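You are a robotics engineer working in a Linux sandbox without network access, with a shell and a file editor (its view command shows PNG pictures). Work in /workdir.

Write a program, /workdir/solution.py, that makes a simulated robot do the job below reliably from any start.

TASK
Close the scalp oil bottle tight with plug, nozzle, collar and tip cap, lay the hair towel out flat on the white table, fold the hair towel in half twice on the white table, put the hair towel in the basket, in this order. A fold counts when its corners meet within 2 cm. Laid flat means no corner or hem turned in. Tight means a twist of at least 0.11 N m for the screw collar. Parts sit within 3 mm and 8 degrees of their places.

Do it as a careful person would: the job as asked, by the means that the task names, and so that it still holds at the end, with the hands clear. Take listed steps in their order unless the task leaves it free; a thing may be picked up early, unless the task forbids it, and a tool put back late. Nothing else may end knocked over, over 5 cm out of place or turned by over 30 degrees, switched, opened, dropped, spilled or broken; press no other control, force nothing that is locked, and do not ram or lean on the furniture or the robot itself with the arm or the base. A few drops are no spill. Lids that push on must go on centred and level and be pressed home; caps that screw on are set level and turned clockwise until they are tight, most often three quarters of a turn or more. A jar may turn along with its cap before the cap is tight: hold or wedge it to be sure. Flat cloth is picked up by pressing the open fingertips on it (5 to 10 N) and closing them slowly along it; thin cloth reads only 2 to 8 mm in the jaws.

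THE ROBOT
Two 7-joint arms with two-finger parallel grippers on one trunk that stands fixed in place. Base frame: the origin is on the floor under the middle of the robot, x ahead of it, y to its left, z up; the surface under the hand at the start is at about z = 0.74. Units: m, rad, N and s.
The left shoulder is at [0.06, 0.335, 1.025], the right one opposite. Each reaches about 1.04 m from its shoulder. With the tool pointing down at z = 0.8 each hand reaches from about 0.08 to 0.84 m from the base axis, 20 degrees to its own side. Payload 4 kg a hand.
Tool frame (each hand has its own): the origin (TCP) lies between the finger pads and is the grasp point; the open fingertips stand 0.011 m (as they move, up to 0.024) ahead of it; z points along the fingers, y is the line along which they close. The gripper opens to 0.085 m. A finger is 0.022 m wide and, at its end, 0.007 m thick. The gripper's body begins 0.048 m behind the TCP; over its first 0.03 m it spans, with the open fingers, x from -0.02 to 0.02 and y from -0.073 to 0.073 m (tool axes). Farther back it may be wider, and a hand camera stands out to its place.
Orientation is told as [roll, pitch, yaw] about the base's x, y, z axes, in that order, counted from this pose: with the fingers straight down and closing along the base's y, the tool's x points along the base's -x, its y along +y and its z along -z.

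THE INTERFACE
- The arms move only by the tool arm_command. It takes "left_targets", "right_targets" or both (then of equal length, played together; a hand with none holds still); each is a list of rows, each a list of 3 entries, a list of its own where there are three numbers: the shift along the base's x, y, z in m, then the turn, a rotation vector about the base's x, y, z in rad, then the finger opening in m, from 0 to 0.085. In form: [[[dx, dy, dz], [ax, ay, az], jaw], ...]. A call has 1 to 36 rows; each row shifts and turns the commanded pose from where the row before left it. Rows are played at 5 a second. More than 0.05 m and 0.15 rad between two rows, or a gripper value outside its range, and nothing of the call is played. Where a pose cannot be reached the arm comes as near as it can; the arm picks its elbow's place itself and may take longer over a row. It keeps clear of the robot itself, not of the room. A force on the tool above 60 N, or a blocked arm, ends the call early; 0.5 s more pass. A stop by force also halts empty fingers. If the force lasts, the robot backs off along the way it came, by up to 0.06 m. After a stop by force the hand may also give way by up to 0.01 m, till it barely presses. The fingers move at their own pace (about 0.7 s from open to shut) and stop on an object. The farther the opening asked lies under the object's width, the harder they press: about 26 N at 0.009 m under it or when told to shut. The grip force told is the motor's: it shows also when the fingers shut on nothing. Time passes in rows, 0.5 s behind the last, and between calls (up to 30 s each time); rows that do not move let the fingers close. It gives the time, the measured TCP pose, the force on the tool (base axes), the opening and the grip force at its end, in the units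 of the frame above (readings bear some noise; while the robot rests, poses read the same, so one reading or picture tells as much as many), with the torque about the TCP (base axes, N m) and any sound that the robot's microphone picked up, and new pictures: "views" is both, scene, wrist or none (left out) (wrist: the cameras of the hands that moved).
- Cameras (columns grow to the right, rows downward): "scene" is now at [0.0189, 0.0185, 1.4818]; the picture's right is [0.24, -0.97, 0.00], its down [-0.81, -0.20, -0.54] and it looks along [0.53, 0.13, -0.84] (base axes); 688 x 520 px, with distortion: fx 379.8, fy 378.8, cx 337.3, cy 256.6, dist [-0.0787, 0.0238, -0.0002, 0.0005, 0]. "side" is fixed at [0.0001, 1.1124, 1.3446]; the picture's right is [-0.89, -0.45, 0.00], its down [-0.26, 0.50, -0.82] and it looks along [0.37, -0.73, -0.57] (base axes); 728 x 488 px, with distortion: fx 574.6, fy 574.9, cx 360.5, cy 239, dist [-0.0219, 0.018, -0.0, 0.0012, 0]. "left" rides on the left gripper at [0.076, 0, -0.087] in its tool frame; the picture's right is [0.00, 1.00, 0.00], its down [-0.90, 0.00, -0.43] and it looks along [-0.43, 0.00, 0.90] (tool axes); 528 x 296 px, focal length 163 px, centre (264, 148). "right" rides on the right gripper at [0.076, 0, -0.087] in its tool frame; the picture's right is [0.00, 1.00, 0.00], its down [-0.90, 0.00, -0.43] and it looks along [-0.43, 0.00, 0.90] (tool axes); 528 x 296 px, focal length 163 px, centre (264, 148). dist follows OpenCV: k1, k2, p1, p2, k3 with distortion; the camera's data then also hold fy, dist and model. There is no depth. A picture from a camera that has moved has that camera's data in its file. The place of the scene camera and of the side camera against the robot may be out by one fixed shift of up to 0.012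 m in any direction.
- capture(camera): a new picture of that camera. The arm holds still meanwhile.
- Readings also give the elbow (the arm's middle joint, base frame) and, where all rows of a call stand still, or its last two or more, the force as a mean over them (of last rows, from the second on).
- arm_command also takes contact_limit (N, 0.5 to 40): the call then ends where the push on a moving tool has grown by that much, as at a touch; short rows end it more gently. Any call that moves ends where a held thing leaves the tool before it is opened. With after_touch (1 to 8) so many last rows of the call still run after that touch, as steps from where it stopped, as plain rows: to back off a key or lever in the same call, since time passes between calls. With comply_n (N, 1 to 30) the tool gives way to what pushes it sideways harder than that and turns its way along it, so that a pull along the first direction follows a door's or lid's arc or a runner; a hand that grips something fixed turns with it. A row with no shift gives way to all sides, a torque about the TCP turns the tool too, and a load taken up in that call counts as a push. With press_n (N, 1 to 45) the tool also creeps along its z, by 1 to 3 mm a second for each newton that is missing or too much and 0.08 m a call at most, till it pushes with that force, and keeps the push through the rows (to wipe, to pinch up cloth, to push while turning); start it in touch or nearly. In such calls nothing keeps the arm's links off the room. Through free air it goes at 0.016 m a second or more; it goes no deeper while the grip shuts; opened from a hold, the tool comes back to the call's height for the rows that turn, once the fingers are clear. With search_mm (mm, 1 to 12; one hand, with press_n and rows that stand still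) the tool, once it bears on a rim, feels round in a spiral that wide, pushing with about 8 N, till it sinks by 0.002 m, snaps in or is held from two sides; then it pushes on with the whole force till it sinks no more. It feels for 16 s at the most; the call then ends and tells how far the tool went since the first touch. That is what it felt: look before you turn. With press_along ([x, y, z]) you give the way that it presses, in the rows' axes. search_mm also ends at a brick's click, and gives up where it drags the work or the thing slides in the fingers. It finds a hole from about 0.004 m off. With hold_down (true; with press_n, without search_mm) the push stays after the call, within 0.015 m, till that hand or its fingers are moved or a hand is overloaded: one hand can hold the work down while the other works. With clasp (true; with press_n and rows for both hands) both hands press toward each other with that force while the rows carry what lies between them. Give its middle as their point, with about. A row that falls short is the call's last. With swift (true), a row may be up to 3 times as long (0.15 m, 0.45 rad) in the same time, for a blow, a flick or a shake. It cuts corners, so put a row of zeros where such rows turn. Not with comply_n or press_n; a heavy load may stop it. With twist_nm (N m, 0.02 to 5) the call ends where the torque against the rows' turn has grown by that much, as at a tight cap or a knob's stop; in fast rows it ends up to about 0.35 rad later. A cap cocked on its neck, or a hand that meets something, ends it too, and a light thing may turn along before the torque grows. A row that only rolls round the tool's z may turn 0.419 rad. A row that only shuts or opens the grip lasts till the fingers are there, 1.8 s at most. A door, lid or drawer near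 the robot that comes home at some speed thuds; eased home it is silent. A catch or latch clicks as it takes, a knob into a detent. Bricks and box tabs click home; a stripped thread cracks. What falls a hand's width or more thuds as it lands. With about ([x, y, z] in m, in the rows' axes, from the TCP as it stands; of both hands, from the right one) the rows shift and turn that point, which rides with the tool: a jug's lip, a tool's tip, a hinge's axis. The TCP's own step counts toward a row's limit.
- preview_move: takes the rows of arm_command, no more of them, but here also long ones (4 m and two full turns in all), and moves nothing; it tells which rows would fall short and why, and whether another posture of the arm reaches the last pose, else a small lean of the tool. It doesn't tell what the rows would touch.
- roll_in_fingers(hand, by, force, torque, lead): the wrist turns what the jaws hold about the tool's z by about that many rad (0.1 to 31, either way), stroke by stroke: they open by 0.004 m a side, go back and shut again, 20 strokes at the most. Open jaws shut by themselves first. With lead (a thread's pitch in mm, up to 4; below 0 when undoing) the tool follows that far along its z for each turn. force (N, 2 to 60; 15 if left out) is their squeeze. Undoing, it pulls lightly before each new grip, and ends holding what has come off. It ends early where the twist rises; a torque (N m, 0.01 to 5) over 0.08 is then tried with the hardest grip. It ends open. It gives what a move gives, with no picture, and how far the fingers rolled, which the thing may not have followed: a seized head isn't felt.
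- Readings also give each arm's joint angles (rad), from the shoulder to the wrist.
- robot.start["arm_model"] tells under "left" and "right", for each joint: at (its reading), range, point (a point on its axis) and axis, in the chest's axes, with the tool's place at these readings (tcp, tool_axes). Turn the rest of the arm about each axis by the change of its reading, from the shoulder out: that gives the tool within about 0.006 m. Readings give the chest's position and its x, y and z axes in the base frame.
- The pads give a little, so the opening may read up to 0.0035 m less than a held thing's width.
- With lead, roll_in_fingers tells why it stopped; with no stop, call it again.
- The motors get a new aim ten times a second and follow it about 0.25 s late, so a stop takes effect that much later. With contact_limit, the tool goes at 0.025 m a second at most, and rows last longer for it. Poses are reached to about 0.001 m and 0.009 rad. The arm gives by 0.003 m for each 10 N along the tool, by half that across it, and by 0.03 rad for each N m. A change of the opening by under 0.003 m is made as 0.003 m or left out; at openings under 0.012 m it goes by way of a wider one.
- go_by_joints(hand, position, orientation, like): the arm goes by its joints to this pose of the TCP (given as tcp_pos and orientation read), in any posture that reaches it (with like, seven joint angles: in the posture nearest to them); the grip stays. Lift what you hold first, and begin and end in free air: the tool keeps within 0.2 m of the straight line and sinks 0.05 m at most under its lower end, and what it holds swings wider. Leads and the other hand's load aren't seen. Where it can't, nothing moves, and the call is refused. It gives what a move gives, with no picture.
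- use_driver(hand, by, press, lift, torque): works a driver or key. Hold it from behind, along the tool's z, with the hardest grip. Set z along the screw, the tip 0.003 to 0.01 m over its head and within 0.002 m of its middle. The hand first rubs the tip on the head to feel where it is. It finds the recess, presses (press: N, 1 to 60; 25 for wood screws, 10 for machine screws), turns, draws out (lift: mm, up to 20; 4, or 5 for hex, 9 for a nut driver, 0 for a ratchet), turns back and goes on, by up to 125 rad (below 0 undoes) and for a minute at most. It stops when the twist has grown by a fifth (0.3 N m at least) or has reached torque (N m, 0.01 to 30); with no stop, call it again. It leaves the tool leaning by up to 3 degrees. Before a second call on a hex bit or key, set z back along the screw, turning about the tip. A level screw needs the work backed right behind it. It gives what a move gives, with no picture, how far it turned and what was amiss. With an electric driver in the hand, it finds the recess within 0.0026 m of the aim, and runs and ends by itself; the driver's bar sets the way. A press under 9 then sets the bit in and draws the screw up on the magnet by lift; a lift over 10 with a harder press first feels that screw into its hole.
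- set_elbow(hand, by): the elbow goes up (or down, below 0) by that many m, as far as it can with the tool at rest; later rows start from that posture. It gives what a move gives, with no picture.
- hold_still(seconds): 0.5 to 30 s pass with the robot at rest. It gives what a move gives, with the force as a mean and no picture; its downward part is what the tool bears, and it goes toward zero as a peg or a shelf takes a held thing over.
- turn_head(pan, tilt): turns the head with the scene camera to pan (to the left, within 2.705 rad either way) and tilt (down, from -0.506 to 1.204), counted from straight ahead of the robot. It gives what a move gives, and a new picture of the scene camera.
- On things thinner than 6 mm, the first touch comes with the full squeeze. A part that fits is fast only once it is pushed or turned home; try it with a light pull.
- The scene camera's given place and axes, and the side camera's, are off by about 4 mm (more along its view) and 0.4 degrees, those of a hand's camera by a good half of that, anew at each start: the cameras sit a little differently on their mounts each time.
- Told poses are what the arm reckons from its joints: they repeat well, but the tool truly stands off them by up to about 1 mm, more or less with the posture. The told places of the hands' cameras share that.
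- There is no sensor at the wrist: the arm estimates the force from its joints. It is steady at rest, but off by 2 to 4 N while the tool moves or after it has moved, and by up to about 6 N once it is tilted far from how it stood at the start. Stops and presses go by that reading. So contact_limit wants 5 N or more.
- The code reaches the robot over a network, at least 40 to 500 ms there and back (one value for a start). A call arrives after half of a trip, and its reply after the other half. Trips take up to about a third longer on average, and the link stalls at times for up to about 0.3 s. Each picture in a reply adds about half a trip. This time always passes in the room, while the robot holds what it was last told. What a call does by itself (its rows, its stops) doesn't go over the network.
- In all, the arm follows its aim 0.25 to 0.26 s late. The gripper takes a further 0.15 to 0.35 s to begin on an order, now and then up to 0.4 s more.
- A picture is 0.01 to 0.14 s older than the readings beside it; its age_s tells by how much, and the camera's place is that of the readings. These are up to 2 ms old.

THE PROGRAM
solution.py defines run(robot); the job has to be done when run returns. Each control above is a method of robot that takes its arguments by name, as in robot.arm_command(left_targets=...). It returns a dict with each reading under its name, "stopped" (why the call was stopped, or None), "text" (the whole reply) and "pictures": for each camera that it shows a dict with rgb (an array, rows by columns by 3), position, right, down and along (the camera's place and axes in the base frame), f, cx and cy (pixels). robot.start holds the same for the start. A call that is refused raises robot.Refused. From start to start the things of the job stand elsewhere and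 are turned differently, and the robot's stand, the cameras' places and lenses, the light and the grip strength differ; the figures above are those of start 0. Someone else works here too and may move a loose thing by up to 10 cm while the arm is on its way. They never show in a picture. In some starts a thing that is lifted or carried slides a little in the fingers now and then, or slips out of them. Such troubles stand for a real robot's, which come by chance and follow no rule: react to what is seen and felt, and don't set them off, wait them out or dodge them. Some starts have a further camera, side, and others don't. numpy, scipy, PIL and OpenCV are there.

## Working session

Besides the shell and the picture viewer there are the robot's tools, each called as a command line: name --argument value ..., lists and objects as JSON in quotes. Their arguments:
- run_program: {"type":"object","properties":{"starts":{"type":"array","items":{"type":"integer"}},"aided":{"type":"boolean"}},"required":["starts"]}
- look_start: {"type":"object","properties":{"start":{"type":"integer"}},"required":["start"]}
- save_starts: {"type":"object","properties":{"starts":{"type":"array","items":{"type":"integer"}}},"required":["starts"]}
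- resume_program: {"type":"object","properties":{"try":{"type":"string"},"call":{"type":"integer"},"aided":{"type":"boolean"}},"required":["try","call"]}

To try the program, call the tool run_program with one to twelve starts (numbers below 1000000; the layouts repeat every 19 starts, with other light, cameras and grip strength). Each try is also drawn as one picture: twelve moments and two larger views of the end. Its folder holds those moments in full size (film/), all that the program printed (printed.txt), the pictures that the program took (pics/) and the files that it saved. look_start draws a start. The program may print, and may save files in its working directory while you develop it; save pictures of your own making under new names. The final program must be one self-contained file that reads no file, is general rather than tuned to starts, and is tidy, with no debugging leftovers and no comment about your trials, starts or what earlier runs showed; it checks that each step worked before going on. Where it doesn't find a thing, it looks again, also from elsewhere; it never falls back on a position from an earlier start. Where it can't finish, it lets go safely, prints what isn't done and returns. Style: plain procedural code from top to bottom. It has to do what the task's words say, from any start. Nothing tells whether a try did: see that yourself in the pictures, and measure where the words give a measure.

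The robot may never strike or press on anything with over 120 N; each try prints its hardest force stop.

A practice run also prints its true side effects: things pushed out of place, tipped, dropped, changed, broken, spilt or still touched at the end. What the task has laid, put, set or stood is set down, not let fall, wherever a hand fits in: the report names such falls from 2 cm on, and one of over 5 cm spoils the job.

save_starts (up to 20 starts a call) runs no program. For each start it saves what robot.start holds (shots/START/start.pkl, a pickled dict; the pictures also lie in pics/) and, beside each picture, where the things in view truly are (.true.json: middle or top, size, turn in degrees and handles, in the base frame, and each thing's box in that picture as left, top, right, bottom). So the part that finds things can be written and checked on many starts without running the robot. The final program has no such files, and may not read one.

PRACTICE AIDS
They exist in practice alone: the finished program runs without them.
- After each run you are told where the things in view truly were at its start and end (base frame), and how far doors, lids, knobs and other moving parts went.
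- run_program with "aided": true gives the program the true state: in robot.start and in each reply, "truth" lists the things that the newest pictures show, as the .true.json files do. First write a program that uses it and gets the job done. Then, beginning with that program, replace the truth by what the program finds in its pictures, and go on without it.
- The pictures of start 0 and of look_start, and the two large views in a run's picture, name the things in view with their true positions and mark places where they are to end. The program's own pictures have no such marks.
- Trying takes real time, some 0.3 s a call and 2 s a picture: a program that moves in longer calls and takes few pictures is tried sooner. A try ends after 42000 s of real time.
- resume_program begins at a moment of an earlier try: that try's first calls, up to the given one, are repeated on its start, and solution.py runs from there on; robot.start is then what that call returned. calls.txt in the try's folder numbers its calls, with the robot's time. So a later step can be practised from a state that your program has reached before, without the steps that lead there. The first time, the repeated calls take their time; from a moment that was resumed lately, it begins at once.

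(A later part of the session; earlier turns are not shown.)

```bash
cd /workdir; ls runs/067_start212 runs/068_start169; cat tools/t43.py; cat tools/t47.py; nproc; grep -h STATE runs/068_start*/log.txt | grep -E "F2|BASKET"
```

```text
runs/067_start212:
calls.txt
film
film.png
pics
printed.txt
solution.py

runs/068_start169:
calls.txt
film
film.png
log.txt
look01.png
look02.png
look03.png
look04.png
look05.png
look06.png
look07.png
look08.png
look09.png
look10.png
look11.png
look12.png
look13.png
look14.png
look15.png
pics
printed.txt
solution.py
# stow pinch summary (first pinch on the table)
import re,sys,glob,numpy as np
for r in sys.argv[1:]:
  for d in sorted(glob.glob('/workdir/runs/%s_start*'%r)):
    try: L=open(d+'/log.txt').read().split('\n')
    except OSError: continue
    for i,l in enumerate(L):
        if 'PINCHED S' not in l: continue
        cs=lambda s: np.array(eval(re.search(r'\[\[.*?\]\]',s)[0]))
        before=next(cs(x) for x in L[i::-1] if re.match(r'\s+look \d+ \S+ \[\[',x))
        order=np.argsort(before[:,2]); b=before[order]
        if b[0,2]>745: continue
        p=cs(l)[order]; tcp=np.array(eval(re.search(r'tcp (\[.*?\])',l)[1])); w=float(re.search(r' w (\S+)',l)[1])
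        ws=[re.search(r'\], (0\.\d+), \[',x)[1] for x in L[i:i+6] if x.startswith('carry')]
        after=next((cs(x)[order] for x in L[i:] if 'LEFT S' in x),None)
        land=next((x for x in L[i:] if 'LANDED S' in x),None)
        sp=lambda c: np.linalg.norm(c[:,None,:2]-c[:,:2],axis=2).max()
        u=np.array([np.cos(-.43),np.sin(-.43)]); v=np.array([-u[1],u[0]])
        f=lambda a: np.round(a).astype(int).tolist()
        print(d.split('/')[-1].replace('_start',' '),re.search(r'PINCHED (\S+)',l)[1],'z',tcp[2]-740,'w %.1f'%(w*1e3),ws and round(float(ws[-1])*1e3,1),'side',f((b[:,:2]-tcp[:2])@v),'moved',f((p-b)[:,:2]@u),'pz',f(p[:,2]-740),'landz',land and f(cs(land)[order][:,2]-eval(re.search(r'tcp (\[.*?\])',land)[1])[2]),'| %.0f -> %s'%(sp(b),after is not None and round(sp(after))))
# what-if on the logged layer corners: fold-1 shift d1, fold-2 aim dy, fold-1 right x offset d34
import re,sys,glob,numpy as np
T=[];B=[]
cs=lambda s: np.array(eval(re.findall(r'\[\[.*?\]\]',s)[0]))
for r in sys.argv[1:]:
  for d in sorted(glob.glob('/workdir/runs/%s_start*'%r)):
    try: L=open(d+'/log.txt').read().split('\n')
    except OSError: continue
    for i,l in enumerate(L):
        if not l.startswith('FOLD2'): continue
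        isl=lambda x: re.match(r'\s+look \d+ \S+ \[\[',x)
        c=cs(next(x for x in L[i::-1] if isl(x))); order=np.argsort(c[:,2],kind='stable'); c=c[order]
        rel=(c-c[0])[:,:2]
        if rel[1,1]<0 or np.abs(rel).max()>35: continue
        T.append(rel)
        k=next((k for k in range(i,len(L)) if 'in basket? ' in L[k] and 'False' not in L[k]),None)
        nxt=next((k for k in range(i+1,len(L)) if L[k].startswith('FOLD1')),len(L))
        if k and k<nxt:
            b=cs(next(x for x in L[k::-1] if isl(x)))[order]; b=(b-b[0])[:,:2]
            if np.abs(b).max()<29 and (b!=rel).any(): B.append((rel,b))
T=np.array(T,float);B=np.array(B,float)
np.set_printoptions(precision=1,suppress=True,linewidth=200)
print(len(T),T.mean(0).tolist(),T.std(0).round(1).tolist()); D=B[:,1]-B[:,0]; print(len(B),D.mean(0).round(1).tolist(),D.std(0).round(1).tolist())
rng=np.random.default_rng(0)
def rate(C,d1,dy,d34,dx):
    c=np.repeat(C,40,0)+rng.normal(0,1.0,(len(C)*40,4,2))
    c[:,1,1]+=d1; c[:,3,1]+=d1; c[:,2:,1]+=dy; c[:,3,0]-=d34; c[:,2:,0]+=dx
    return (np.linalg.norm(c[:,:,None]-c[:,None],axis=3).max((1,2))>20).mean()
for d34 in (0,2,4):
  for d1 in (0,2,3,4,5,6):
    print(d34,d1,' '.join('dy%d %.2f/%.2f'%(dy,rate(T,d1,dy,d34,d34/2),rate(B[:,1],d1,dy,d34/2,0)) for dy in (-2,0,1,2,3,4,6)))
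2
STATE F2 L1 [356, 291] x [-4, -2, 4] y [10, 10, -5] z [3, 10, 15, 22] = 17 top 0.774
STATE BASKET L1 [389, -126] x [6, 8, 5] y [13, 17, -3] z [7, 9, 14, 24] = 20 top 0.774
STATE F2 L1 [452, 331] x [0, -3, 0] y [11, 11, 11] z [3, 9, 15, 23] = 11 top 0.776
STATE BASKET L1 [524, -234] x [-26, -30, -35] y [167, 163, 153] z [7, 7, 11, 13] = 169 top 0.784
STATE F2 L1 [352, 233] x [-1, 1, -1] y [11, 16, 9] z [3, 8, 14, 20] = 16 top 0.775
STATE BASKET L1 [406, -170] x [5, 7, -5] y [9, 15, 5] z [7, 9, 13, 23] = 17 top 0.79
STATE F2 L1 [361, 231] x [-2, -3, 2] y [10, 11, -1] z [3, 10, 16, 21] = 13 top 0.775
STATE BASKET L1 [427, -182] x [-19, -20, -28] y [12, 15, -7] z [7, 9, 15, 16] = 29 top 0.782
STATE F2 L1 [338, 237] x [3, 4, -1] y [5, 5, -12] z [3, 11, 17, 22] = 18 top 0.776
STATE BASKET L1 [409, -168] x [3, 1, -12] y [9, 13, -7] z [7, 7, 18, 26] = 24 top 0.777
STATE F2 L1 [355, 339] x [-2, -2, -4] y [9, 5, -8] z [3, 9, 16, 26] = 17 top 0.775
STATE BASKET L1 [412, -71] x [-7, -11, -19] y [6, 7, -9] z [7, 9, 14, 25] = 21 top 0.779
STATE F2 L1 [350, 335] x [-3, -7, -5] y [7, 10, -1] z [3, 9, 15, 20] = 12 top 0.776
STATE BASKET L1 [400, -68] x [-17, -24, -28] y [3, 6, -12] z [7, 7, 9, 16] = 30 top 0.782
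STATE F2 L1 [364, 385] x [-2, -3, 6] y [12, 15, 3] z [3, 9, 15, 22] = 15 top 0.775
STATE BASKET L1 [389, 440] x [2, 4, -2] y [11, 16, 2] z [3, 9, 14, 22] = 16 top 0.775
STATE F2 L1 [356, 282] x [-3, -4, 5] y [12, 12, 0] z [3, 8, 16, 23] = 15 top 0.775
STATE BASKET L1 [387, -128] x [6, 6, 4] y [13, 16, -1] z [7, 7, 13, 25] = 17 top 0.772
STATE F2 L1 [458, 339] x [-2, -2, 7] y [14, 18, 8] z [3, 9, 15, 21] = 18 top 0.776
STATE BASKET L1 [493, -83] x [3, 0, -4] y [11, 17, 1] z [7, 10, 13, 25] = 17 top 0.777
STATE F2 L1 [351, 235] x [-4, -4, 7] y [11, 10, -7] z [3, 8, 17, 23] = 21 top 0.774
STATE BASKET L1 [417, -170] x [-10, -8, -17] y [6, 8, -16] z [7, 10, 16, 23] = 26 top 0.785
STATE F2 L1 [351, 286] x [0, 0, 5] y [12, 10, 2] z [3, 9, 18, 28] = 12 top 0.777
STATE BASKET L1 [424, -137] x [-11, -13, -29] y [19, 22, 4] z [7, 7, 12, 24] = 29 top 0.782
```

```bash
cd /workdir; python3 tools/t47.py 065 066; python3 tools/t43.py 065 066; tail -5 runs/067_start212/printed.txt; cat runs/068_start169/log.txt | tail -40
```

```text
27 [[0.0, 0.0], [-1.8888888888888888, 11.037037037037036], [-2.5555555555555554, 7.962962962962963], [1.7407407407407407, -3.962962962962963]] [[0.0, 0.0], [1.9, 2.2], [2.7, 3.9], [5.2, 5.5]]
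23 [[0.0, 0.0], [2.9, 0.3], [2.2, 0.5], [-2.5, -1.7]] [[0.0, 0.0], [2.7, 1.5], [2.6, 2.3], [4.9, 3.2]]
0 0 dy-2 0.41/0.47 dy0 0.30/0.31 dy1 0.24/0.26 dy2 0.17/0.22 dy3 0.14/0.20 dy4 0.10/0.16 dy6 0.12/0.19
0 2 dy-2 0.39/0.46 dy0 0.28/0.31 dy1 0.22/0.27 dy2 0.14/0.21 dy3 0.09/0.17 dy4 0.07/0.15 dy6 0.08/0.17
0 3 dy-2 0.42/0.48 dy0 0.28/0.33 dy1 0.21/0.28 dy2 0.14/0.23 dy3 0.10/0.19 dy4 0.07/0.17 dy6 0.07/0.17
0 4 dy-2 0.42/0.49 dy0 0.30/0.37 dy1 0.24/0.31 dy2 0.15/0.26 dy3 0.11/0.24 dy4 0.08/0.21 dy6 0.11/0.20
0 5 dy-2 0.46/0.52 dy0 0.37/0.40 dy1 0.29/0.37 dy2 0.20/0.35 dy3 0.16/0.30 dy4 0.15/0.27 dy6 0.17/0.26
0 6 dy-2 0.52/0.55 dy0 0.39/0.47 dy1 0.34/0.44 dy2 0.28/0.39 dy3 0.22/0.36 dy4 0.23/0.33 dy6 0.22/0.34
2 0 dy-2 0.38/0.48 dy0 0.28/0.33 dy1 0.22/0.27 dy2 0.15/0.23 dy3 0.12/0.20 dy4 0.09/0.18 dy6 0.10/0.20
2 2 dy-2 0.38/0.48 dy0 0.27/0.33 dy1 0.20/0.28 dy2 0.15/0.23 dy3 0.10/0.18 dy4 0.06/0.17 dy6 0.07/0.19
2 3 dy-2 0.39/0.47 dy0 0.27/0.35 dy1 0.20/0.28 dy2 0.15/0.26 dy3 0.10/0.20 dy4 0.06/0.17 dy6 0.08/0.18
2 4 dy-2 0.40/0.49 dy0 0.29/0.38 dy1 0.22/0.32 dy2 0.16/0.27 dy3 0.12/0.24 dy4 0.09/0.23 dy6 0.10/0.21
2 5 dy-2 0.46/0.53 dy0 0.33/0.42 dy1 0.28/0.37 dy2 0.23/0.33 dy3 0.16/0.30 dy4 0.13/0.28 dy6 0.15/0.27
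2 6 dy-2 0.50/0.58 dy0 0.40/0.48 dy1 0.34/0.45 dy2 0.28/0.42 dy3 0.23/0.38 dy4 0.23/0.36 dy6 0.24/0.33
4 0 dy-2 0.37/0.49 dy0 0.27/0.35 dy1 0.20/0.31 dy2 0.15/0.24 dy3 0.11/0.21 dy4 0.09/0.19 dy6 0.09/0.22
4 2 dy-2 0.37/0.50 dy0 0.27/0.36 dy1 0.20/0.27 dy2 0.15/0.26 dy3 0.10/0.21 dy4 0.08/0.20 dy6 0.06/0.19
4 3 dy-2 0.37/0.48 dy0 0.27/0.37 dy1 0.22/0.30 dy2 0.16/0.26 dy3 0.10/0.22 dy4 0.08/0.19 dy6 0.08/0.19
4 4 dy-2 0.40/0.52 dy0 0.30/0.40 dy1 0.23/0.33 dy2 0.18/0.30 dy3 0.11/0.26 dy4 0.09/0.24 dy6 0.11/0.21
4 5 dy-2 0.45/0.55 dy0 0.34/0.44 dy1 0.27/0.39 dy2 0.22/0.36 dy3 0.18/0.32 dy4 0.15/0.29 dy6 0.17/0.25
4 6 dy-2 0.49/0.58 dy0 0.39/0.50 dy1 0.35/0.47 dy2 0.28/0.43 dy3 0.22/0.39 dy4 0.22/0.37 dy6 0.25/0.34
065 147 SEc z 31.0 w 14.4 13.3 side [3, 12, 12, 1] moved [58, 64, 64, 36] pz [4, 6, 3, 50] landz None | 17 -> 19
065 147 SAc z 32.0 w 14.0 12.3 side [0, 8, 7, -8] moved [56, 56, 59, 39] pz [4, 12, 7, 56] landz None | 16 -> 19
065 147 SBc z 32.0 w 12.7 12.3 side [1, 12, 10, -5] moved [55, 57, 63, 43] pz [3, 7, 6, 63] landz None | 17 -> 19
065 147 SDc z 34.0 w 11.6 11.2 side [9, 17, 19, 1] moved [50, 45, 48, 46] pz [13, 15, 17, 55] landz None | 18 -> 19
065 147 SA z 32.0 w 11.6 10.8 side [7, 17, 13, -2] moved [51, 52, 55, 40] pz [18, 15, 19, 56] landz None | 19 -> 19
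065 148 SAc z 32.0 w 17.3 15.2 side [-1, 9, 1, -6] moved [47, 53, 54, 40] pz [4, 13, 10, 54] landz None | 15 -> 24
065 148 SBc z 32.0 w 16.1 15.2 side [7, 16, 13, 0] moved [52, 49, 52, 43] pz [5, 15, 10, 51] landz None | 16 -> 24
065 148 SEc z 31.0 w 16.8 15.6 side [5, 18, 15, 3] moved [46, 49, 53, 35] pz [5, 7, 10, 53] landz None | 16 -> 24
065 148 SDc z 33.0 w 15.6 14.0 side [3, 17, 13, -1] moved [38, 42, 44, 38] pz [5, 11, 20, 37] landz None | 18 -> 24
065 148 SA z 22.0 w 53.6 12.4 side [2, 16, 12, 1] moved [-2, -2, -3, -3] pz [4, 8, 15, 27] landz None | 17 -> 24
065 149 SAc z 32.0 w 13.3 11.9 side [8, 17, 12, -3] moved [48, 52, 44, 43] pz [6, 12, 21, 59] landz None | 21 -> 24
065 149 SBc z 32.0 w 13.9 13.3 side [10, 18, 18, -7] moved [58, 59, 50, 51] pz [7, 11, 30, 66] landz None | 25 -> 24
065 149 SEc z 31.0 w 13.3 12.5 side [7, 17, 15, -8] moved [51, 56, 44, 44] pz [7, 10, 31, 62] landz None | 26 -> 24
065 149 SDc z 33.0 w 12.5 11.9 side [10, 22, 19, -2] moved [47, 54, 46, 45] pz [9, 11, 28, 54] landz None | 25 -> 24
065 149 SA z 32.0 w 12.8 11.6 side [12, 22, 20, -1] moved [51, 56, 40, 44] pz [14, 15, 49, 52] landz None | 25 -> 24
065 149 SA z 34.0 w 12.5 11.6 side [7, 16, 15, 0] moved [50, 54, 51, 41] pz [10, 10, 33, 55] landz None | 21 -> 22
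065 150 SBc z 32.0 w 13.5 12.7 side [1, 8, 7, 0] moved [60, 69, 66, 43] pz [3, 4, 6, 64] landz None | 12 -> 33
065 150 SAc z 31.0 w 12.4 11.9 side [13, -9, 12, 3] moved [41, 16, 52, 38] pz [3, 3, 11, 62] landz None | 43 -> 33
065 150 SEc z 30.0 w 14.0 12.4 side [-9, 16, 14, 3] moved [29, 60, 56, 40] pz [3, 5, 16, 63] landz None | 38 -> 33
065 150 SDc z 33.0 w 11.6 10.8 side [3, 18, 19, 5] moved [44, 50, 47, 40] pz [9, 11, 15, 51] landz None | 16 -> 33
065 150 SB z 31.0 w 14.3 13.2 side [6, 19, 18, 4] moved [57, 61, 61, 42] pz [2, 10, 5, 64] landz None | 16 -> 33
065 151 SBc z 31.0 w 15.1 13.7 side [6, 16, 7, -5] moved [47, 53, 45, 43] pz [5, 9, 32, 41] landz None | 21 -> 24
065 151 SEc z 30.0 w 14.4 13.0 side [7, 16, 8, -8] moved [51, 54, 43, 45] pz [5, 14, 48, 61] landz None | 25 -> 24
065 151 SAc z 31.0 w 13.7 12.2 side [9, 23, 12, -3] moved [47, 54, 43, 45] pz [6, 8, 50, 59] landz None | 26 -> 24
065 151 SDc z 32.0 w 14.0 13.3 side [8, 24, 13, -3] moved [42, 47, 42, 44] pz [7, 10, 30, 53] landz None | 27 -> 24
065 151 SB z 31.0 w 15.8 13.7 side [12, 28, 17, 5] moved [40, 43, 51, 34] pz [2, 2, 7, 55] landz None | 24 -> 24
065 152 SBc z 30.0 w 14.8 13.7 side [1, 15, 10, 6] moved [58, 64, 60, 41] pz [3, 4, 5, 61] landz None | 15 -> 20
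065 152 SAc z 31.0 w 13.3 11.5 side [13, 18, 9, 7] moved [52, 47, 32, 42] pz [8, 11, 6, 63] landz None | 25 -> 20
065 152 SEc z 30.0 w 12.9 11.8 side [22, 17, 26, 10] moved [57, 16, 39, 45] pz [6, 9, 61, 68] landz None | 46 -> 20
065 152 SDc z 31.0 w 14.4 13.3 side [12, 25, 23, 9] moved [44, 49, 46, 45] pz [8, 11, 18, 55] landz None | 17 -> 20
065 152 SB z 31.0 w 14.8 11.8 side [13, 27, 24, 11] moved [55, 60, 51, 44] pz [1, 5, 33, 65] landz None | 17 -> 20
065 156 SBc z 31.0 w 14.8 13.3 side [5, 18, 13, 5] moved [50, 55, 51, 44] pz [6, 11, 26, 40] landz None | 15 -> 14
065 156 SAc z 31.0 w 14.8 13.5 side [9, 21, 18, 6] moved [44, 48, 41, 40] pz [6, 11, 30, 35] landz None | 15 -> 14
065 156 SEc z 30.0 w 13.5 12.7 side [10, 23, 21, 11] moved [54, 58, 38, 38] pz [6, 10, 58, 59] landz None | 14 -> 14
065 156 SDc z 32.0 w 13.5 12.7 side [9, 26, 22, 10] moved [41, 48, 45, 46] pz [6, 13, 25, 53] landz None | 18 -> 14
065 156 SB z 33.0 w 14.3 13.3 side [10, 26, 22, 12] moved [55, 59, 51, 41] pz [8, 11, 26, 65] landz None | 16 -> 14
065 158 SBc z 31.0 w 15.2 14.4 side [7, 14, 11, 7] moved [60, 64, 61, 34] pz [6, 7, 6, 52] landz None | 18 -> 22
065 158 SEc z 30.0 w 14.4 14.0 side [10, 15, 14, 2] moved [59, 64, 62, 38] pz [5, 5, 4, 59] landz None | 15 -> 22
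065 158 SAc z 31.0 w 12.3 11.6 side [10, 17, 13, 2] moved [45, 52, 51, 39] pz [6, 13, 18, 54] landz None | 15 -> 22
065 158 SDc z 34.0 w 12.0 11.6 side [11, 19, 15, 3] moved [46, 51, 47, 41] pz [10, 17, 24, 54] landz None | 18 -> 22
065 158 SB z 30.0 w 12.3 11.6 side [17, 22, 17, 2] moved [56, 58, 49, 40] pz [7, 11, 30, 57] landz None | 21 -> 22
065 158 SB z 31.0 w 16.0 14.8 side [6, 17, 16, 16] moved [58, 64, 63, 55] pz [6, 4, 5, 15] landz None | 13 -> False
065 160 SEc z 30.0 w 12.4 11.6 side [4, 15, 15, 3] moved [56, 64, 56, 38] pz [3, 3, 22, 57] landz None | 16 -> 24
065 160 SAc z 30.0 w 13.2 12.4 side [7, 16, 17, 4] moved [54, 58, 53, 42] pz [5, 14, 21, 58] landz None | 15 -> 24
065 160 SBc z 31.0 w 12.8 12.4 side [7, 18, 16, 2] moved [60, 62, 56, 46] pz [4, 10, 29, 64] landz None | 17 -> 24
065 160 SDc z 32.0 w 11.6 11.2 side [7, 19, 19, 3] moved [43, 52, 37, 40] pz [7, 17, 52, 51] landz None | 19 -> 24
065 160 SA z 31.0 w 12.0 11.6 side [11, 22, 22, 5] moved [45, 41, 46, 42] pz [8, 10, 53, 53] landz None | 20 -> 24
065 173 SEc z 31.0 w 15.1 13.1 side [6, 15, 9, 2] moved [52, 57, 54, 39] pz [4, 10, 9, 53] landz None | 19 -> 21
065 173 SAc z 31.0 w 14.0 13.1 side [9, 18, 15, 2] moved [52, 53, 54, 38] pz [5, 10, 9, 56] landz None | 18 -> 21
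065 173 SBc z 31.0 w 12.8 12.1 side [9, 18, 17, 2] moved [44, 59, 62, 42] pz [2, 6, 6, 63] landz None | 18 -> 21
065 173 SDc z 32.0 w 12.1 11.2 side [17, 26, 23, 7] moved [54, 24, 39, 38] pz [11, 23, 24, 60] landz None | 31 -> 21
065 173 SA z 192.0 w 66.4 [] side [18, 27, 22, 8] moved [0, 0, 0, 0] pz [3, 8, 14, 25] landz None | 21 -> 21
065 173 SA z 195.0 w 66.4 [] side [21, 30, 25, 12] moved [0, 0, 0, 0] pz [3, 8, 14, 25] landz None | 21 -> 21
065 173 SA z 191.0 w 66.4 [] side [18, 27, 21, 8] moved [0, 0, 0, 0] pz [3, 8, 14, 25] landz None | 21 -> 21
065 173 SA z 195.0 w 66.4 [] side [23, 32, 26, 13] moved [0, 0, 0, 0] pz [3, 8, 14, 25] landz None | 21 -> 21
065 176 SBc z 34.0 w 12.7 12.1 side [-9, 2, 12, -1] moved [55, 61, 60, 36] pz [7, 7, 11, 59] landz None | 22 -> 21
065 176 SEc z 32.0 w 12.7 12.1 side [-9, 4, 13, -1] moved [52, 57, 57, 37] pz [6, 6, 15, 62] landz None | 22 -> 21
065 176 SAc z 33.0 w 12.4 11.5 side [-9, 3, 12, -2] moved [48, 55, 52, 40] pz [8, 8, 16, 57] landz None | 22 -> 21
065 176 SDc z 33.0 w 12.4 12.1 side [-8, 6, 12, -3] moved [44, 45, 48, 38] pz [7, 11, 16, 52] landz None | 21 -> 21
065 176 SB z 32.0 w 13.6 12.7 side [6, -7, 12, -3] moved [54, 54, 57, 40] pz [12, 6, 13, 59] landz None | 19 -> 21
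065 183 SAc z 30.0 w 16.4 12.3 side [4, 12, 16, 11] moved [55, 60, 48, 43] pz [5, 5, 47, 59] landz None | 13 -> 22
065 183 SBc z 31.0 w 14.4 13.7 side [5, 15, 18, 9] moved [55, 61, 50, 40] pz [5, 6, 31, 64] landz None | 14 -> 22
065 183 SEc z 30.0 w 15.2 11.6 side [7, 19, 22, 12] moved [50, 58, 53, 35] pz [5, 6, 18, 57] landz None | 15 -> 22
065 183 SDc z 32.0 w 12.0 11.2 side [11, 22, 26, 14] moved [45, 55, 49, 40] pz [6, 9, 16, 55] landz None | 15 -> 22
065 183 SA z 31.0 w 14.8 13.7 side [11, 23, 26, 13] moved [52, 43, 49, 38] pz [3, 1, 22, 55] landz None | 15 -> 22
066 161 SA z 32.0 w 16.0 14.1 side [12, 21, 17, 8] moved [47, 51, 48, 38] pz [6, 12, 20, 42] landz None | 15 -> 16
066 162 SA z 31.0 w 12.7 11.6 side [11, 18, 13, 4] moved [48, 52, 52, 48] pz [8, 14, 21, 26] landz None | 14 -> 20
066 164 SA z 110.0 w 66.4 [] side [54, 61, 58, 38] moved [0, 0, 0, 0] pz [3, 8, 14, 31] landz None | 23 -> 23
066 164 SA z 32.0 w 14.7 13.2 side [19, 26, 22, 3] moved [47, 47, 46, 37] pz [7, 13, 20, 49] landz None | 23 -> 21
066 165 SA z 110.0 w 66.3 [] side [41, 48, 44, 33] moved [0, 0, 0, 0] pz [3, 9, 18, 27] landz None | 16 -> 16
066 165 SA z 32.0 w 12.9 9.9 side [10, 17, 13, 2] moved [47, 48, 44, 40] pz [8, 24, 47, 49] landz None | 16 -> 20
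066 171 SA z 110.0 w 65.9 [] side [36, 49, 44, 28] moved [0, 0, 0, 0] pz [3, 8, 18, 27] landz None | 21 -> 21
066 171 SA z 34.0 w 10.4 9.7 side [7, 20, 15, -1] moved [49, 55, 44, 44] pz [10, 15, 52, 60] landz None | 21 -> 27
066 174 SA z 32.0 w 16.0 14.0 side [3, 17, 13, 1] moved [47, 49, 47, 43] pz [6, 9, 18, 54] landz None | 18 -> 18
066 175 SA z 33.0 w 11.7 10.8 side [8, 19, 17, 3] moved [51, 56, 55, 38] pz [10, 15, 20, 57] landz None | 17 -> 24
066 177 SA z 32.0 w 12.1 10.9 side [10, 18, 15, 2] moved [51, 55, 57, 42] pz [9, 15, 17, 55] landz None | 18 -> 16
066 178 SA z 31.0 w 15.9 14.1 side [15, 21, 20, 8] moved [48, 52, 51, 45] pz [6, 11, 19, 25] landz None | 14 -> 16
066 192 SA z 34.0 w 11.3 8.5 side [11, 19, 12, 0] moved [43, 40, 42, 43] pz [10, 11, 34, 53] landz None | 20 -> 36
066 195 SA z 32.0 w 10.8 9.7 side [4, 12, 11, 4] moved [50, 55, 42, 46] pz [7, 12, 51, 63] landz None | 9 -> 19
The job is done.
   gaps [0.  2.5 0.  0. ] [437.4 338.6]
   STAGGER [0.0, 1.0] 332.4 [[441, 342, 755], [444, 342, 749], [445, 331, 743], [438, 340, 759]] 0.27 top 0.776
   look 10 334.5 [[441, 342, 755], [444, 342, 749], [445, 331, 743], [438, 340, 759]] 0.27 top 0.776
   quad [[443, 189], [676, 200], [666, 353], [438, 337]] tips [([0.445, 0.192], 1.66), ([0.675, 0.21], 1.74), ([0.664, 0.35], 1.72), ([0.439, 0.337], 1.66)] hems []
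   squeeze width 0.1555254327607424
   hands [463.0, 349.0, 766.0] [468.0, 181.0, 766.0] None [-0.4, 1.4, 1.0] [-0.4, 0.4, 0.8]
STATE   pressed 5 L1 [444, 329] x [0, -3, -6] y [10, 7, 6] z [3, 8, 15, 22] = 10 top 0.776
STATE squeeze 5 L1 [444, 330] x [-1, -3, -6] y [11, 10, 9] z [3, 9, 14, 19] = 11 top 0.776
   hands [463.0, 344.0, 766.0] [469.0, 180.0, 767.0] None [-0.9, 2.8, 0.6] [-0.5, -0.1, 0.2]
STATE   pressed 10 L1 [443, 327] x [1, -2, -6] y [7, 4, 2] z [3, 8, 16, 27] = 9 top 0.776
STATE squeeze 10 L1 [444, 330] x [-1, -3, -7] y [10, 10, 8] z [3, 7, 13, 18] = 11 top 0.776
   hands [463.0, 339.0, 766.0] [469.0, 180.0, 766.0] None [-0.5, 1.8, 2.0] [-0.1, -0.4, 0.5]
STATE   pressed 15 L1 [444, 322] x [1, -2, -5] y [7, 3, 3] z [3, 6, 13, 22] = 7 top 0.776
STATE squeeze 15 L1 [444, 327] x [0, -3, -7] y [11, 11, 8] z [3, 7, 12, 17] = 11 top 0.776
   look 11 362.9 [[441, 338, 752], [444, 338, 747], [444, 327, 743], [437, 335, 757]] 0.27 top 0.776
   quad [[444, 185], [676, 201], [665, 355], [435, 332]] tips [([0.445, 0.189], 1.62), ([0.674, 0.209], 1.81), ([0.663, 0.351], 1.7), ([0.438, 0.332], 1.7)] hems []
   look 12 364.0 [[441, 338, 752], [444, 338, 747], [444, 327, 743], [437, 335, 757]] 0.27 top 0.776
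   quad [[444, 185], [677, 201], [665, 355], [435, 332]] tips [([0.446, 0.187], 1.62), ([0.676, 0.211], 1.78), ([0.664, 0.349], 1.72), ([0.437, 0.331], 1.69)] hems []
   gaps [-2.   2.   0.   0.5] [436.6 335. ]
   STAGGER [0.0, 0.0] 366.3 [[441, 338, 752], [444, 338, 747], [444, 327, 743], [437, 335, 757]] 0.27 top 0.776
   look 13 368.4 [[441, 338, 752], [444, 338, 747], [444, 327, 743], [437, 335, 757]] 0.27 top 0.776
   quad [[444, 185], [677, 201], [665, 354], [436, 332]] tips [([0.446, 0.188], 1.64), ([0.676, 0.21], 1.75), ([0.664, 0.35], 1.69), ([0.437, 0.33], 1.65)] hems []
   dish (0.31, 0.23) (array([ 0.60107275, -0.13778419]), np.float64(0.0)) 0.85
   look 14 371.3 [[441, 338, 752], [444, 338, 747], [444, 327, 743], [437, 335, 757]] 0.27 top 0.776
   quad [[443, 184], [673, 203], [673, 260], [442, 260]] tips [([0.45, 0.192], 1.83), ([0.672, 0.207], 1.77), ([0.672, 0.259], 1.64), ([0.443, 0.259], 1.59)] hems []
   in basket? 0.2830000000000005
   gaps [0.  5.  1.  0.5] [434.9 337.8]
pinched t 383.6 r 3512 r [0.4849, 0.3032, 0.7718, -2.1189, 0.0155, -0.2984] F [-1.5, -3.2, 15.2] w 0.0124 28.7
SHORT 384.6 right [0.474, 0.301, 0.795, -2.119, 0.117, -0.076] [-0.003, -0.002, -0.014, 0.0, -0.005, 0.016] [1.028, 1.274, 0.208, 0.49, -0.222, 1.26, 0.098]
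carry 384.6 [([0.47, 0.299, 0.781, -2.119, 0.112, -0.06], 0.0116, [0.7, -0.9, 2.1])]
   carried 384.6 [[476, 316, 762], [478, 317, 756], [461, 309, 752], [473, 312, 764]] 0.24 top 0.792
   behind right 0.0
carry 390.9 [([0.735, -0.199, 1.046, -2.177, 0.029, -0.158], 0.0112, [-1.3, 0.2, -0.2])]
carry 398.3 [([0.538, -0.108, 0.792, -2.0, -0.003, -0.001], 0.0112, [0.0, -0.2, 0.7])]
   dish (0.31, 0.23) (array([ 0.60107275, -0.13778419]), np.float64(0.0)) 0.83
   look 15 404.6 [[494, -71, 751], [498, -67, 747], [524, -234, 747], [489, -81, 753]] 0.3 top 0.784
   quad [[531, -246], [734, -184], [710, -29], [486, -72]] tips [([0.542, -0.241], 1.84), ([0.734, -0.166], 2.05), ([0.705, -0.032], 1.7), ([0.496, -0.08], 1.91)] hems []
   in basket? -0.009000725067771082
STATE BASKET L1 [524, -234] x [-26, -30, -35] y [167, 163, 153] z [7, 7, 11, 13] = 169 top 0.784
shape? 3 [0.212 0.157 0.229 0.179] 0.0126
```

```bash
cd /workdir; for d in runs/068_start*; do echo -n "$d "; grep -E "STAGGER|STATE F2" $d/log.txt | head -2 | cut -c1-90 | sed 's/\[\[.*//' | tr '\n' ' '; echo; done; python3 tools/t48.py 067 068 2>&1 | head -60; cat tools/t49.py; cat tools/t50.py
```

```text
runs/068_start168    STAGGER [6.0, 19.5] 247.6  STATE F2 L1 [356, 291] x [-4, -2, 4] y [10, 10, -5] z [3, 10, 15, 22] = 17 top 0.774 
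runs/068_start169    STAGGER [1.5, 2.0] 290.4  STATE F2 L1 [452, 331] x [0, -3, 0] y [11, 11, 11] z [3, 9, 15, 23] = 11 top 0.776 
runs/068_start170    STAGGER [1.0, 10.5] 263.0  STATE F2 L1 [352, 233] x [-1, 1, -1] y [11, 16, 9] z [3, 8, 14, 20] = 16 top 0.775 
runs/068_start179    STAGGER [5.5, 17.0] 361.6  STATE F2 L1 [361, 231] x [-2, -3, 2] y [10, 11, -1] z [3, 10, 16, 21] = 13 top 0.775 
runs/068_start180    STAGGER [0.0, 20.0] 248.2  STATE F2 L1 [338, 237] x [3, 4, -1] y [5, 5, -12] z [3, 11, 17, 22] = 18 top 0.776 
runs/068_start181    STAGGER [-0.0, 18.0] 252.2  STATE F2 L1 [355, 339] x [-2, -2, -4] y [9, 5, -8] z [3, 9, 16, 26] = 17 top 0.775 
runs/068_start184    STAGGER [-0.0, 14.0] 275.9  STATE F2 L1 [350, 335] x [-3, -7, -5] y [7, 10, -1] z [3, 9, 15, 20] = 12 top 0.776 
runs/068_start186    STAGGER [11.0, 18.5] 277.8  STATE F2 L1 [364, 385] x [-2, -3, 6] y [12, 15, 3] z [3, 9, 15, 22] = 15 top 0.775 
runs/068_start187    STAGGER [9.5, 13.5] 251.8  STATE F2 L1 [356, 282] x [-3, -4, 5] y [12, 12, 0] z [3, 8, 16, 23] = 15 top 0.775 
runs/068_start188    STAGGER [10.0, 15.0] 339.2  STATE F2 L1 [458, 339] x [-2, -2, 7] y [14, 18, 8] z [3, 9, 15, 21] = 18 top 0.776 
runs/068_start189    STAGGER [14.0, 20.5] 251.0  STATE F2 L1 [351, 235] x [-4, -4, 7] y [11, 10, -7] z [3, 8, 17, 23] = 21 top 0.774 
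runs/068_start190    STAGGER [2.0, 9.0] 259.2  STATE F2 L1 [351, 286] x [0, 0, 5] y [12, 10, 2] z [3, 9, 18, 28] = 12 top 0.777 
067_start212 ('STAGGER [0.0, 16.0]',)
067_start213 ('STAGGER [1.5, 18.5]',)
067_start214 ('STAGGER [4.0, 12.0]',)
067_start215 ('STAGGER [-0.0, 16.0]',)
067_start216 ('STAGGER [-0.0, 14.5]',)
067_start217 ('STAGGER [6.5, 21.0]',)
067_start218 ('STAGGER [0.0, 18.0]',)
067_start219 ('STAGGER [0.0, 17.5]',)
067_start221 ('STAGGER [-0.0, 11.0]',)
067_start222 ('STAGGER [3.0, 15.5]',)
067_start223 ('STAGGER [11.0, 22.5]',)
068_start168 ('STAGGER [6.0, 20.0]',)
068_start168 ('STAGGER [0.0, 19.0]',)
068_start168 ('STAGGER [-0.0, 17.5]',)
068_start169 ('STAGGER [1.0, 2.5]',)
068_start169 ('STAGGER [-0.0, 1.5]',)
068_start169 ('STAGGER [1.0, 0.0]',)
068_start170 ('STAGGER [1.0, 10.5]',)
068_start170 ('STAGGER [1.0, 12.5]',)
068_start170 ('STAGGER [1.0, 10.5]',)
068_start179 ('STAGGER [5.0, 16.5]',)
068_start179 ('STAGGER [2.0, 16.5]',)
068_start179 ('STAGGER [0.0, 19.0]',)
068_start180 ('STAGGER [-0.0, 19.5]',)
068_start180 ('STAGGER [0.0, 18.0]',)
068_start180 ('STAGGER [-0.0, 17.0]',)
068_start181 ('STAGGER [0.0, 18.0]',)
068_start181 ('STAGGER [0.0, 15.5]',)
068_start181 ('STAGGER [1.0, 14.0]',)
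068_start184 ('STAGGER [-0.0, 13.5]',)
068_start184 ('STAGGER [-0.0, 12.5]',)
068_start184 ('STAGGER [0.0, 9.0]',)
068_start186 ('STAGGER [10.5, 18.5]',)
068_start186 ('STAGGER [1.0, 20.0]',)
068_start186 ('STAGGER [0.0, 16.5]',)
068_start187 ('STAGGER [10.0, 13.0]',)
068_start187 ('STAGGER [1.0, 15.0]',)
068_start187 ('STAGGER [1.0, 13.0]',)
068_start188 ('STAGGER [10.0, 15.0]',)
068_start188 ('STAGGER [1.0, 18.0]',)
068_start188 ('STAGGER [1.0, 15.5]',)
068_start189 ('STAGGER [14.0, 20.0]',)
068_start189 ('STAGGER [-0.0, 25.0]',)
068_start189 ('STAGGER [-0.0, 23.0]',)
068_start190 ('STAGGER [2.0, 9.0]',)
068_start190 ('STAGGER [-0.0, 14.0]',)
068_start190 ('STAGGER [-0.0, 12.5]',)
# fold 2 in absolute terms: slide of the bottom, corners beyond the TCP
import re,sys,glob,numpy as np
A=[]
cs=lambda s: np.array(eval(re.findall(r'\[\[.*?\]\]',s)[0]))
for r in sys.argv[1:]:
  for d in sorted(glob.glob('/workdir/runs/%s_start*'%r)):
    try: L=open(d+'/log.txt').read().split('\n')
    except OSError: continue
    for i,l in enumerate(L):
        if not l.startswith('FOLD2'): continue
        isl=lambda x: re.match(r'\s+look \d+ \S+ \[\[',x)
        c=cs(next(x for x in L[i::-1] if isl(x))); order=np.argsort(c[:,2],kind='stable'); c=c[order]
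        f=cs(next(x for x in L[max(k for k in range(i) if L[k].startswith('FOLD1'))::-1] if isl(x)))[order]
        j=max(k for k in range(i) if L[k].startswith('AIM'))
        m=cs([x for x in L[:j] if x.strip().startswith('carried')][-1])[order]
        car=[x for x in L[:j] if x.startswith('carry')][-1]; w=[float(x) for x in re.findall(r'\], (0\.\d+), \[',car)][1]*1e3
        tc=np.array(eval(car[car.index('['):])[1][0][:3])*1e3
        t=np.array(eval(next(x for x in L[j:] if x.startswith('carry')).split(' ',2)[2])[1][0][:3])*1e3
        if (c[1]-c[0])[1]<0 or np.abs(c-c[0]).max()>35: continue
        row=[w,(f[1]-f[0])[1],(f[2]-f[3])[1],m[0,1]-f[0,1],c[0,1]-m[0,1],m[1,1]-t[1],c[2,1]-t[1],c[3,1]-t[1],(c[2]-c[1])[1],(c[2]-c[3])[1],(c[3]-c[0])[1],(m[2]-tc)[2],(m[3]-tc)[2],(m[2]-tc)[0],(m[3]-tc)[0],(c[2]-t)[0],(c[3]-t)[0],c[2,2]-740,c[3,2]-740]
        A.append(row); print(d[-12:].replace('_start',' '),' '.join('%5.1f'%row[0] if k==0 else '%4d'%round(v) for k,v in enumerate(row)))
A=np.array(A); N='w sL sR slid0 slid1 short y3-t y4-t y32 y34 y41 hz3 hz4 hx3 hx4 x3-t x4-t z3 z4'.split()
print(' '*7,' '.join('%4s'%n[:4] for n in N))
np.set_printoptions(precision=1,suppress=True,linewidth=220); print(A.mean(0)); print(A.std(0))
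C=np.corrcoef(A.T)
for k in (4,6,7,8,9,10): print(N[k],[(N[j],round(float(C[k,j]),2)) for j in np.argsort(-np.abs(C[k]))[1:8]])
# fold 2: the right hand's lean at the pinch and at the landing against the stagger
import re,sys,glob,numpy as np
A=[]
cs=lambda s: np.array(eval(re.findall(r'\[\[.*?\]\]',s)[0]))
for r in sys.argv[1:]:
  for d in sorted(glob.glob('/workdir/runs/%s_start*'%r)):
    try: L=open(d+'/log.txt').read().split('\n')
    except OSError: continue
    for i,l in enumerate(L):
        if not l.startswith('FOLD2'): continue
        isl=lambda x: re.match(r'\s+look \d+ \S+ \[\[',x)
        c=cs(next(x for x in L[i::-1] if isl(x))); order=np.argsort(c[:,2],kind='stable'); c=c[order]
        f=cs(next(x for x in L[max(k for k in range(i) if L[k].startswith('FOLD1'))::-1] if isl(x)))[order]
        j=max(k for k in range(i) if L[k].startswith('AIM'))
        P=[x for x in L[:j] if x.startswith('pinched')][-1]; p=eval(re.search(r' r (\[.*?\])',P)[1]); F=eval(re.search(r' F (\[.*?\])',P)[1])
        T=eval(next(x for x in L[j:] if x.startswith('carry')).split(' ',2)[2]); t=T[1][0]
        if (c[1]-c[0])[1]<0 or np.abs(c-c[0]).max()>35: continue
        A.append([int(d.split('start')[-1])%19,t[0]*1e3,t[1]*1e3,t[4]*100,t[5]*100,T[0][0][4]*100,p[2]*1e3-740,p[4]*100,p[5]*100,F[2],p[1]*1e3-f[3,1],p[0]*1e3-f[3,0],(f[2]-f[3])[1],f[2,2]-740,f[3,2]-740,T[1][1]*1e3,(c[2]-c[1])[1],(c[2]-c[3])[1],(c[2]-c[3])[0]])
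A=np.array(A); N='lay x y leanx leany Llean pz pleanx pleany Fz bite inset sR z3 z4 w y32 y34 x34'.split()
print(' '.join('%6s'%n for n in N))
for r in A[np.argsort(A[:,2])]: print(' '.join('%6.1f'%v if abs(v)<100 else '%6d'%v for v in r))
C=np.corrcoef(A.T)
for k in (16,17,18): print(N[k],[(N[j],round(float(C[k,j]),2)) for j in np.argsort(-np.abs(C[k]))[1:9]])
```

```bash
cd /workdir; for d in runs/068_start*; do echo "$d"; grep -E "STATE (F2|spread|squeeze 15|BASKET)" $d/log.txt | cut -c7-110; done
```

```text
runs/068_start168
F2 L1 [356, 291] x [-4, -2, 4] y [10, 10, -5] z [3, 10, 15, 22] = 17 top 0.774
spread y far L1 [384, 346] x [0, 1, 2] y [10, 10, -6] z [3, 10, 15, 21] = 16 top 0.775
spread y L1 [384, 349] x [0, 1, 2] y [11, 11, -4] z [3, 10, 15, 21] = 15 top 0.775
spread x far L1 [353, 332] x [-2, 0, 1] y [10, 10, -5] z [3, 10, 15, 21] = 15 top 0.772
spread x L1 [352, 331] x [-2, 0, -4] y [11, 10, -7] z [3, 10, 15, 20] = 18 top 0.771
squeeze 15 L1 [353, 327] x [-3, -2, -6] y [11, 12, -4] z [3, 8, 14, 23] = 16 top 0.772
BASKET L1 [389, -126] x [6, 8, 5] y [13, 17, -3] z [7, 9, 14, 24] = 20 top 0.774
runs/068_start169
F2 L1 [452, 331] x [0, -3, 0] y [11, 11, 11] z [3, 9, 15, 23] = 11 top 0.776
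spread y far L1 [451, 332] x [0, -3, -1] y [11, 11, 10] z [3, 9, 15, 23] = 11 top 0.776
spread y L1 [452, 333] x [-1, -4, -4] y [11, 12, 12] z [3, 8, 14, 20] = 13 top 0.776
spread x far L1 [447, 332] x [-1, -3, -4] y [11, 11, 10] z [3, 9, 14, 20] = 11 top 0.776
spread x L1 [445, 331] x [-1, -4, -7] y [11, 11, 9] z [3, 9, 15, 19] = 12 top 0.776
squeeze 15 L1 [444, 327] x [0, -3, -7] y [11, 11, 8] z [3, 7, 12, 17] = 11 top 0.776
BASKET L1 [524, -234] x [-26, -30, -35] y [167, 163, 153] z [7, 7, 11, 13] = 169 top 0.784
runs/068_start170
F2 L1 [352, 233] x [-1, 1, -1] y [11, 16, 9] z [3, 8, 14, 20] = 16 top 0.775
spread y far L1 [354, 241] x [0, 3, -4] y [11, 17, 7] z [3, 8, 14, 20] = 17 top 0.775
spread y L1 [355, 243] x [0, 2, -5] y [12, 18, 9] z [3, 8, 14, 19] = 18 top 0.775
spread x far L1 [349, 242] x [0, 3, -6] y [11, 17, 6] z [3, 8, 13, 19] = 17 top 0.775
spread x L1 [345, 240] x [0, 2, -9] y [11, 17, 5] z [3, 8, 14, 19] = 17 top 0.775
squeeze 15 L1 [345, 239] x [0, 1, -9] y [10, 15, 6] z [3, 8, 12, 21] = 15 top 0.774
BASKET L1 [406, -170] x [5, 7, -5] y [9, 15, 5] z [7, 9, 13, 23] = 17 top 0.79
runs/068_start179
F2 L1 [361, 231] x [-2, -3, 2] y [10, 11, -1] z [3, 10, 16, 21] = 13 top 0.775
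squeeze 15 L1 [361, 227] x [-3, -5, -2] y [9, 12, -1] z [3, 9, 14, 21] = 13 top 0.775
spread y far L1 [391, 283] x [1, 0, -3] y [10, 13, -1] z [3, 9, 15, 21] = 14 top 0.776
spread y L1 [389, 286] x [0, 0, -3] y [10, 14, 1] z [3, 9, 15, 21] = 14 top 0.775
spread x far L1 [371, 275] x [-1, -2, -6] y [10, 13, -1] z [3, 9, 15, 21] = 15 top 0.774
spread x L1 [360, 271] x [-1, -2, -10] y [10, 13, -4] z [3, 9, 14, 20] = 19 top 0.774
BASKET L1 [427, -182] x [-19, -20, -28] y [12, 15, -7] z [7, 9, 15, 16] = 29 top 0.782
runs/068_start180
F2 L1 [338, 237] x [3, 4, -1] y [5, 5, -12] z [3, 11, 17, 22] = 18 top 0.776
squeeze 15 L1 [339, 234] x [3, 2, -3] y [4, 5, -10] z [3, 10, 16, 25] = 16 top 0.777
spread y far L1 [360, 281] x [5, 4, -5] y [4, 5, -10] z [3, 10, 16, 24] = 17 top 0.777
spread y L1 [358, 282] x [4, 4, -5] y [5, 5, -9] z [3, 9, 15, 23] = 17 top 0.777
spread x far L1 [354, 281] x [4, 4, -5] y [4, 5, -10] z [3, 9, 15, 22] = 17 top 0.776
spread x L1 [351, 279] x [4, 3, -8] y [4, 5, -10] z [3, 9, 15, 22] = 19 top 0.777
BASKET L1 [409, -168] x [3, 1, -12] y [9, 13, -7] z [7, 7, 18, 26] = 24 top 0.777
runs/068_start181
F2 L1 [355, 339] x [-2, -2, -4] y [9, 5, -8] z [3, 9, 16, 26] = 17 top 0.775
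spread y far L1 [389, 397] x [1, 0, -7] y [10, 6, -7] z [3, 9, 16, 26] = 19 top 0.775
spread y L1 [389, 401] x [2, 1, -8] y [10, 7, -7] z [3, 9, 15, 26] = 20 top 0.775
spread x far L1 [349, 377] x [0, -1, -6] y [10, 8, -8] z [3, 9, 15, 26] = 19 top 0.773
spread x L1 [345, 376] x [-1, -2, -4] y [9, 7, -7] z [3, 9, 16, 27] = 16 top 0.775
squeeze 15 L1 [344, 372] x [-1, -3, -7] y [9, 8, -6] z [3, 8, 13, 29] = 16 top 0.775
BASKET L1 [412, -71] x [-7, -11, -19] y [6, 7, -9] z [7, 9, 14, 25] = 21 top 0.779
runs/068_start184
F2 L1 [350, 335] x [-3, -7, -5] y [7, 10, -1] z [3, 9, 15, 20] = 12 top 0.776
spread y far L1 [381, 394] x [1, -3, -4] y [8, 12, 2] z [3, 9, 15, 20] = 12 top 0.776
spread y L1 [381, 398] x [0, -3, -5] y [8, 12, 4] z [3, 9, 15, 20] = 12 top 0.776
spread x far L1 [381, 398] x [0, -4, -6] y [8, 12, 3] z [3, 9, 15, 20] = 13 top 0.776
spread x L1 [345, 386] x [-1, -5, -11] y [8, 12, 0] z [3, 9, 15, 20] = 13 top 0.776
squeeze 15 L1 [346, 384] x [-1, -6, -11] y [6, 7, -2] z [3, 9, 15, 32] = 13 top 0.776
BASKET L1 [400, -68] x [-17, -24, -28] y [3, 6, -12] z [7, 7, 9, 16] = 30 top 0.782
runs/068_start186
F2 L1 [364, 385] x [-2, -3, 6] y [12, 15, 3] z [3, 9, 15, 22] = 15 top 0.775
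spread y far L1 [387, 436] x [1, 2, 7] y [12, 15, 1] z [3, 10, 16, 22] = 15 top 0.775
spread y L1 [388, 441] x [1, 3, 9] y [12, 16, 8] z [3, 9, 15, 21] = 16 top 0.775
spread x far L1 [388, 441] x [1, 3, 8] y [12, 16, 8] z [3, 9, 15, 21] = 16 top 0.775
spread x L1 [387, 441] x [2, 3, -1] y [12, 15, 2] z [3, 9, 15, 24] = 15 top 0.774
squeeze 15 L1 [387, 438] x [2, 4, -2] y [11, 17, 5] z [3, 9, 14, 24] = 17 top 0.775
BASKET L1 [389, 440] x [2, 4, -2] y [11, 16, 2] z [3, 9, 14, 22] = 16 top 0.775
runs/068_start187
F2 L1 [356, 282] x [-3, -4, 5] y [12, 12, 0] z [3, 8, 16, 23] = 15 top 0.775
spread y far L1 [369, 314] x [0, -2, 3] y [13, 13, -1] z [3, 8, 17, 23] = 15 top 0.775
spread y L1 [370, 320] x [0, -1, 4] y [13, 13, 2] z [3, 8, 16, 22] = 13 top 0.775
spread x far L1 [364, 316] x [0, -2, 0] y [13, 14, 0] z [3, 8, 16, 22] = 14 top 0.773
spread x L1 [355, 313] x [-1, -3, -5] y [13, 13, -3] z [3, 8, 15, 22] = 16 top 0.773
squeeze 15 L1 [354, 310] x [1, -2, -4] y [10, 14, 0] z [3, 7, 12, 25] = 14 top 0.773
BASKET L1 [387, -128] x [6, 6, 4] y [13, 16, -1] z [7, 7, 13, 25] = 17 top 0.772
runs/068_start188
F2 L1 [458, 339] x [-2, -2, 7] y [14, 18, 8] z [3, 9, 15, 21] = 18 top 0.776
spread y far L1 [466, 365] x [0, 1, 8] y [15, 19, 8] z [3, 9, 15, 21] = 19 top 0.777
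spread y L1 [467, 372] x [1, 3, 9] y [14, 19, 9] z [3, 9, 15, 21] = 19 top 0.776
spread x far L1 [462, 369] x [0, 1, 4] y [14, 19, 6] z [3, 9, 15, 21] = 19 top 0.774
spread x L1 [453, 365] x [0, 0, -1] y [14, 19, 4] z [3, 9, 15, 21] = 19 top 0.774
squeeze 15 L1 [453, 363] x [0, 0, -1] y [13, 19, 5] z [3, 7, 11, 23] = 19 top 0.774
BASKET L1 [493, -83] x [3, 0, -4] y [11, 17, 1] z [7, 10, 13, 25] = 17 top 0.777
runs/068_start189
F2 L1 [351, 235] x [-4, -4, 7] y [11, 10, -7] z [3, 8, 17, 23] = 21 top 0.774
spread y far L1 [382, 295] x [-1, -1, 5] y [11, 10, -8] z [3, 8, 17, 23] = 20 top 0.775
spread y L1 [383, 299] x [0, 0, 5] y [11, 11, -1] z [3, 9, 15, 22] = 13 top 0.774
spread x far L1 [383, 299] x [0, 0, 4] y [11, 11, -1] z [3, 9, 15, 22] = 13 top 0.774
spread x L1 [375, 293] x [-1, -1, -13] y [12, 11, -11] z [3, 9, 15, 21] = 26 top 0.776
squeeze 15 L1 [374, 289] x [0, -1, -12] y [8, 12, -7] z [3, 7, 12, 23] = 22 top 0.776
BASKET L1 [417, -170] x [-10, -8, -17] y [6, 8, -16] z [7, 10, 16, 23] = 26 top 0.785
runs/068_start190
F2 L1 [351, 286] x [0, 0, 5] y [12, 10, 2] z [3, 9, 18, 28] = 12 top 0.777
spread y far L1 [372, 332] x [2, 1, 4] y [12, 10, 0] z [3, 9, 18, 28] = 12 top 0.777
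spread y L1 [371, 335] x [3, 2, 3] y [11, 10, 0] z [3, 9, 17, 27] = 11 top 0.777
spread x far L1 [338, 318] x [1, -1, 1] y [11, 9, 0] z [3, 9, 17, 27] = 11 top 0.777
spread x L1 [334, 318] x [1, -1, -11] y [11, 10, -8] z [3, 9, 16, 27] = 22 top 0.777
squeeze 15 L1 [333, 316] x [2, 0, -10] y [9, 10, -6] z [3, 8, 14, 28] = 19 top 0.777
BASKET L1 [424, -137] x [-11, -13, -29] y [19, 22, 4] z [7, 7, 12, 24] = 29 top 0.782
```

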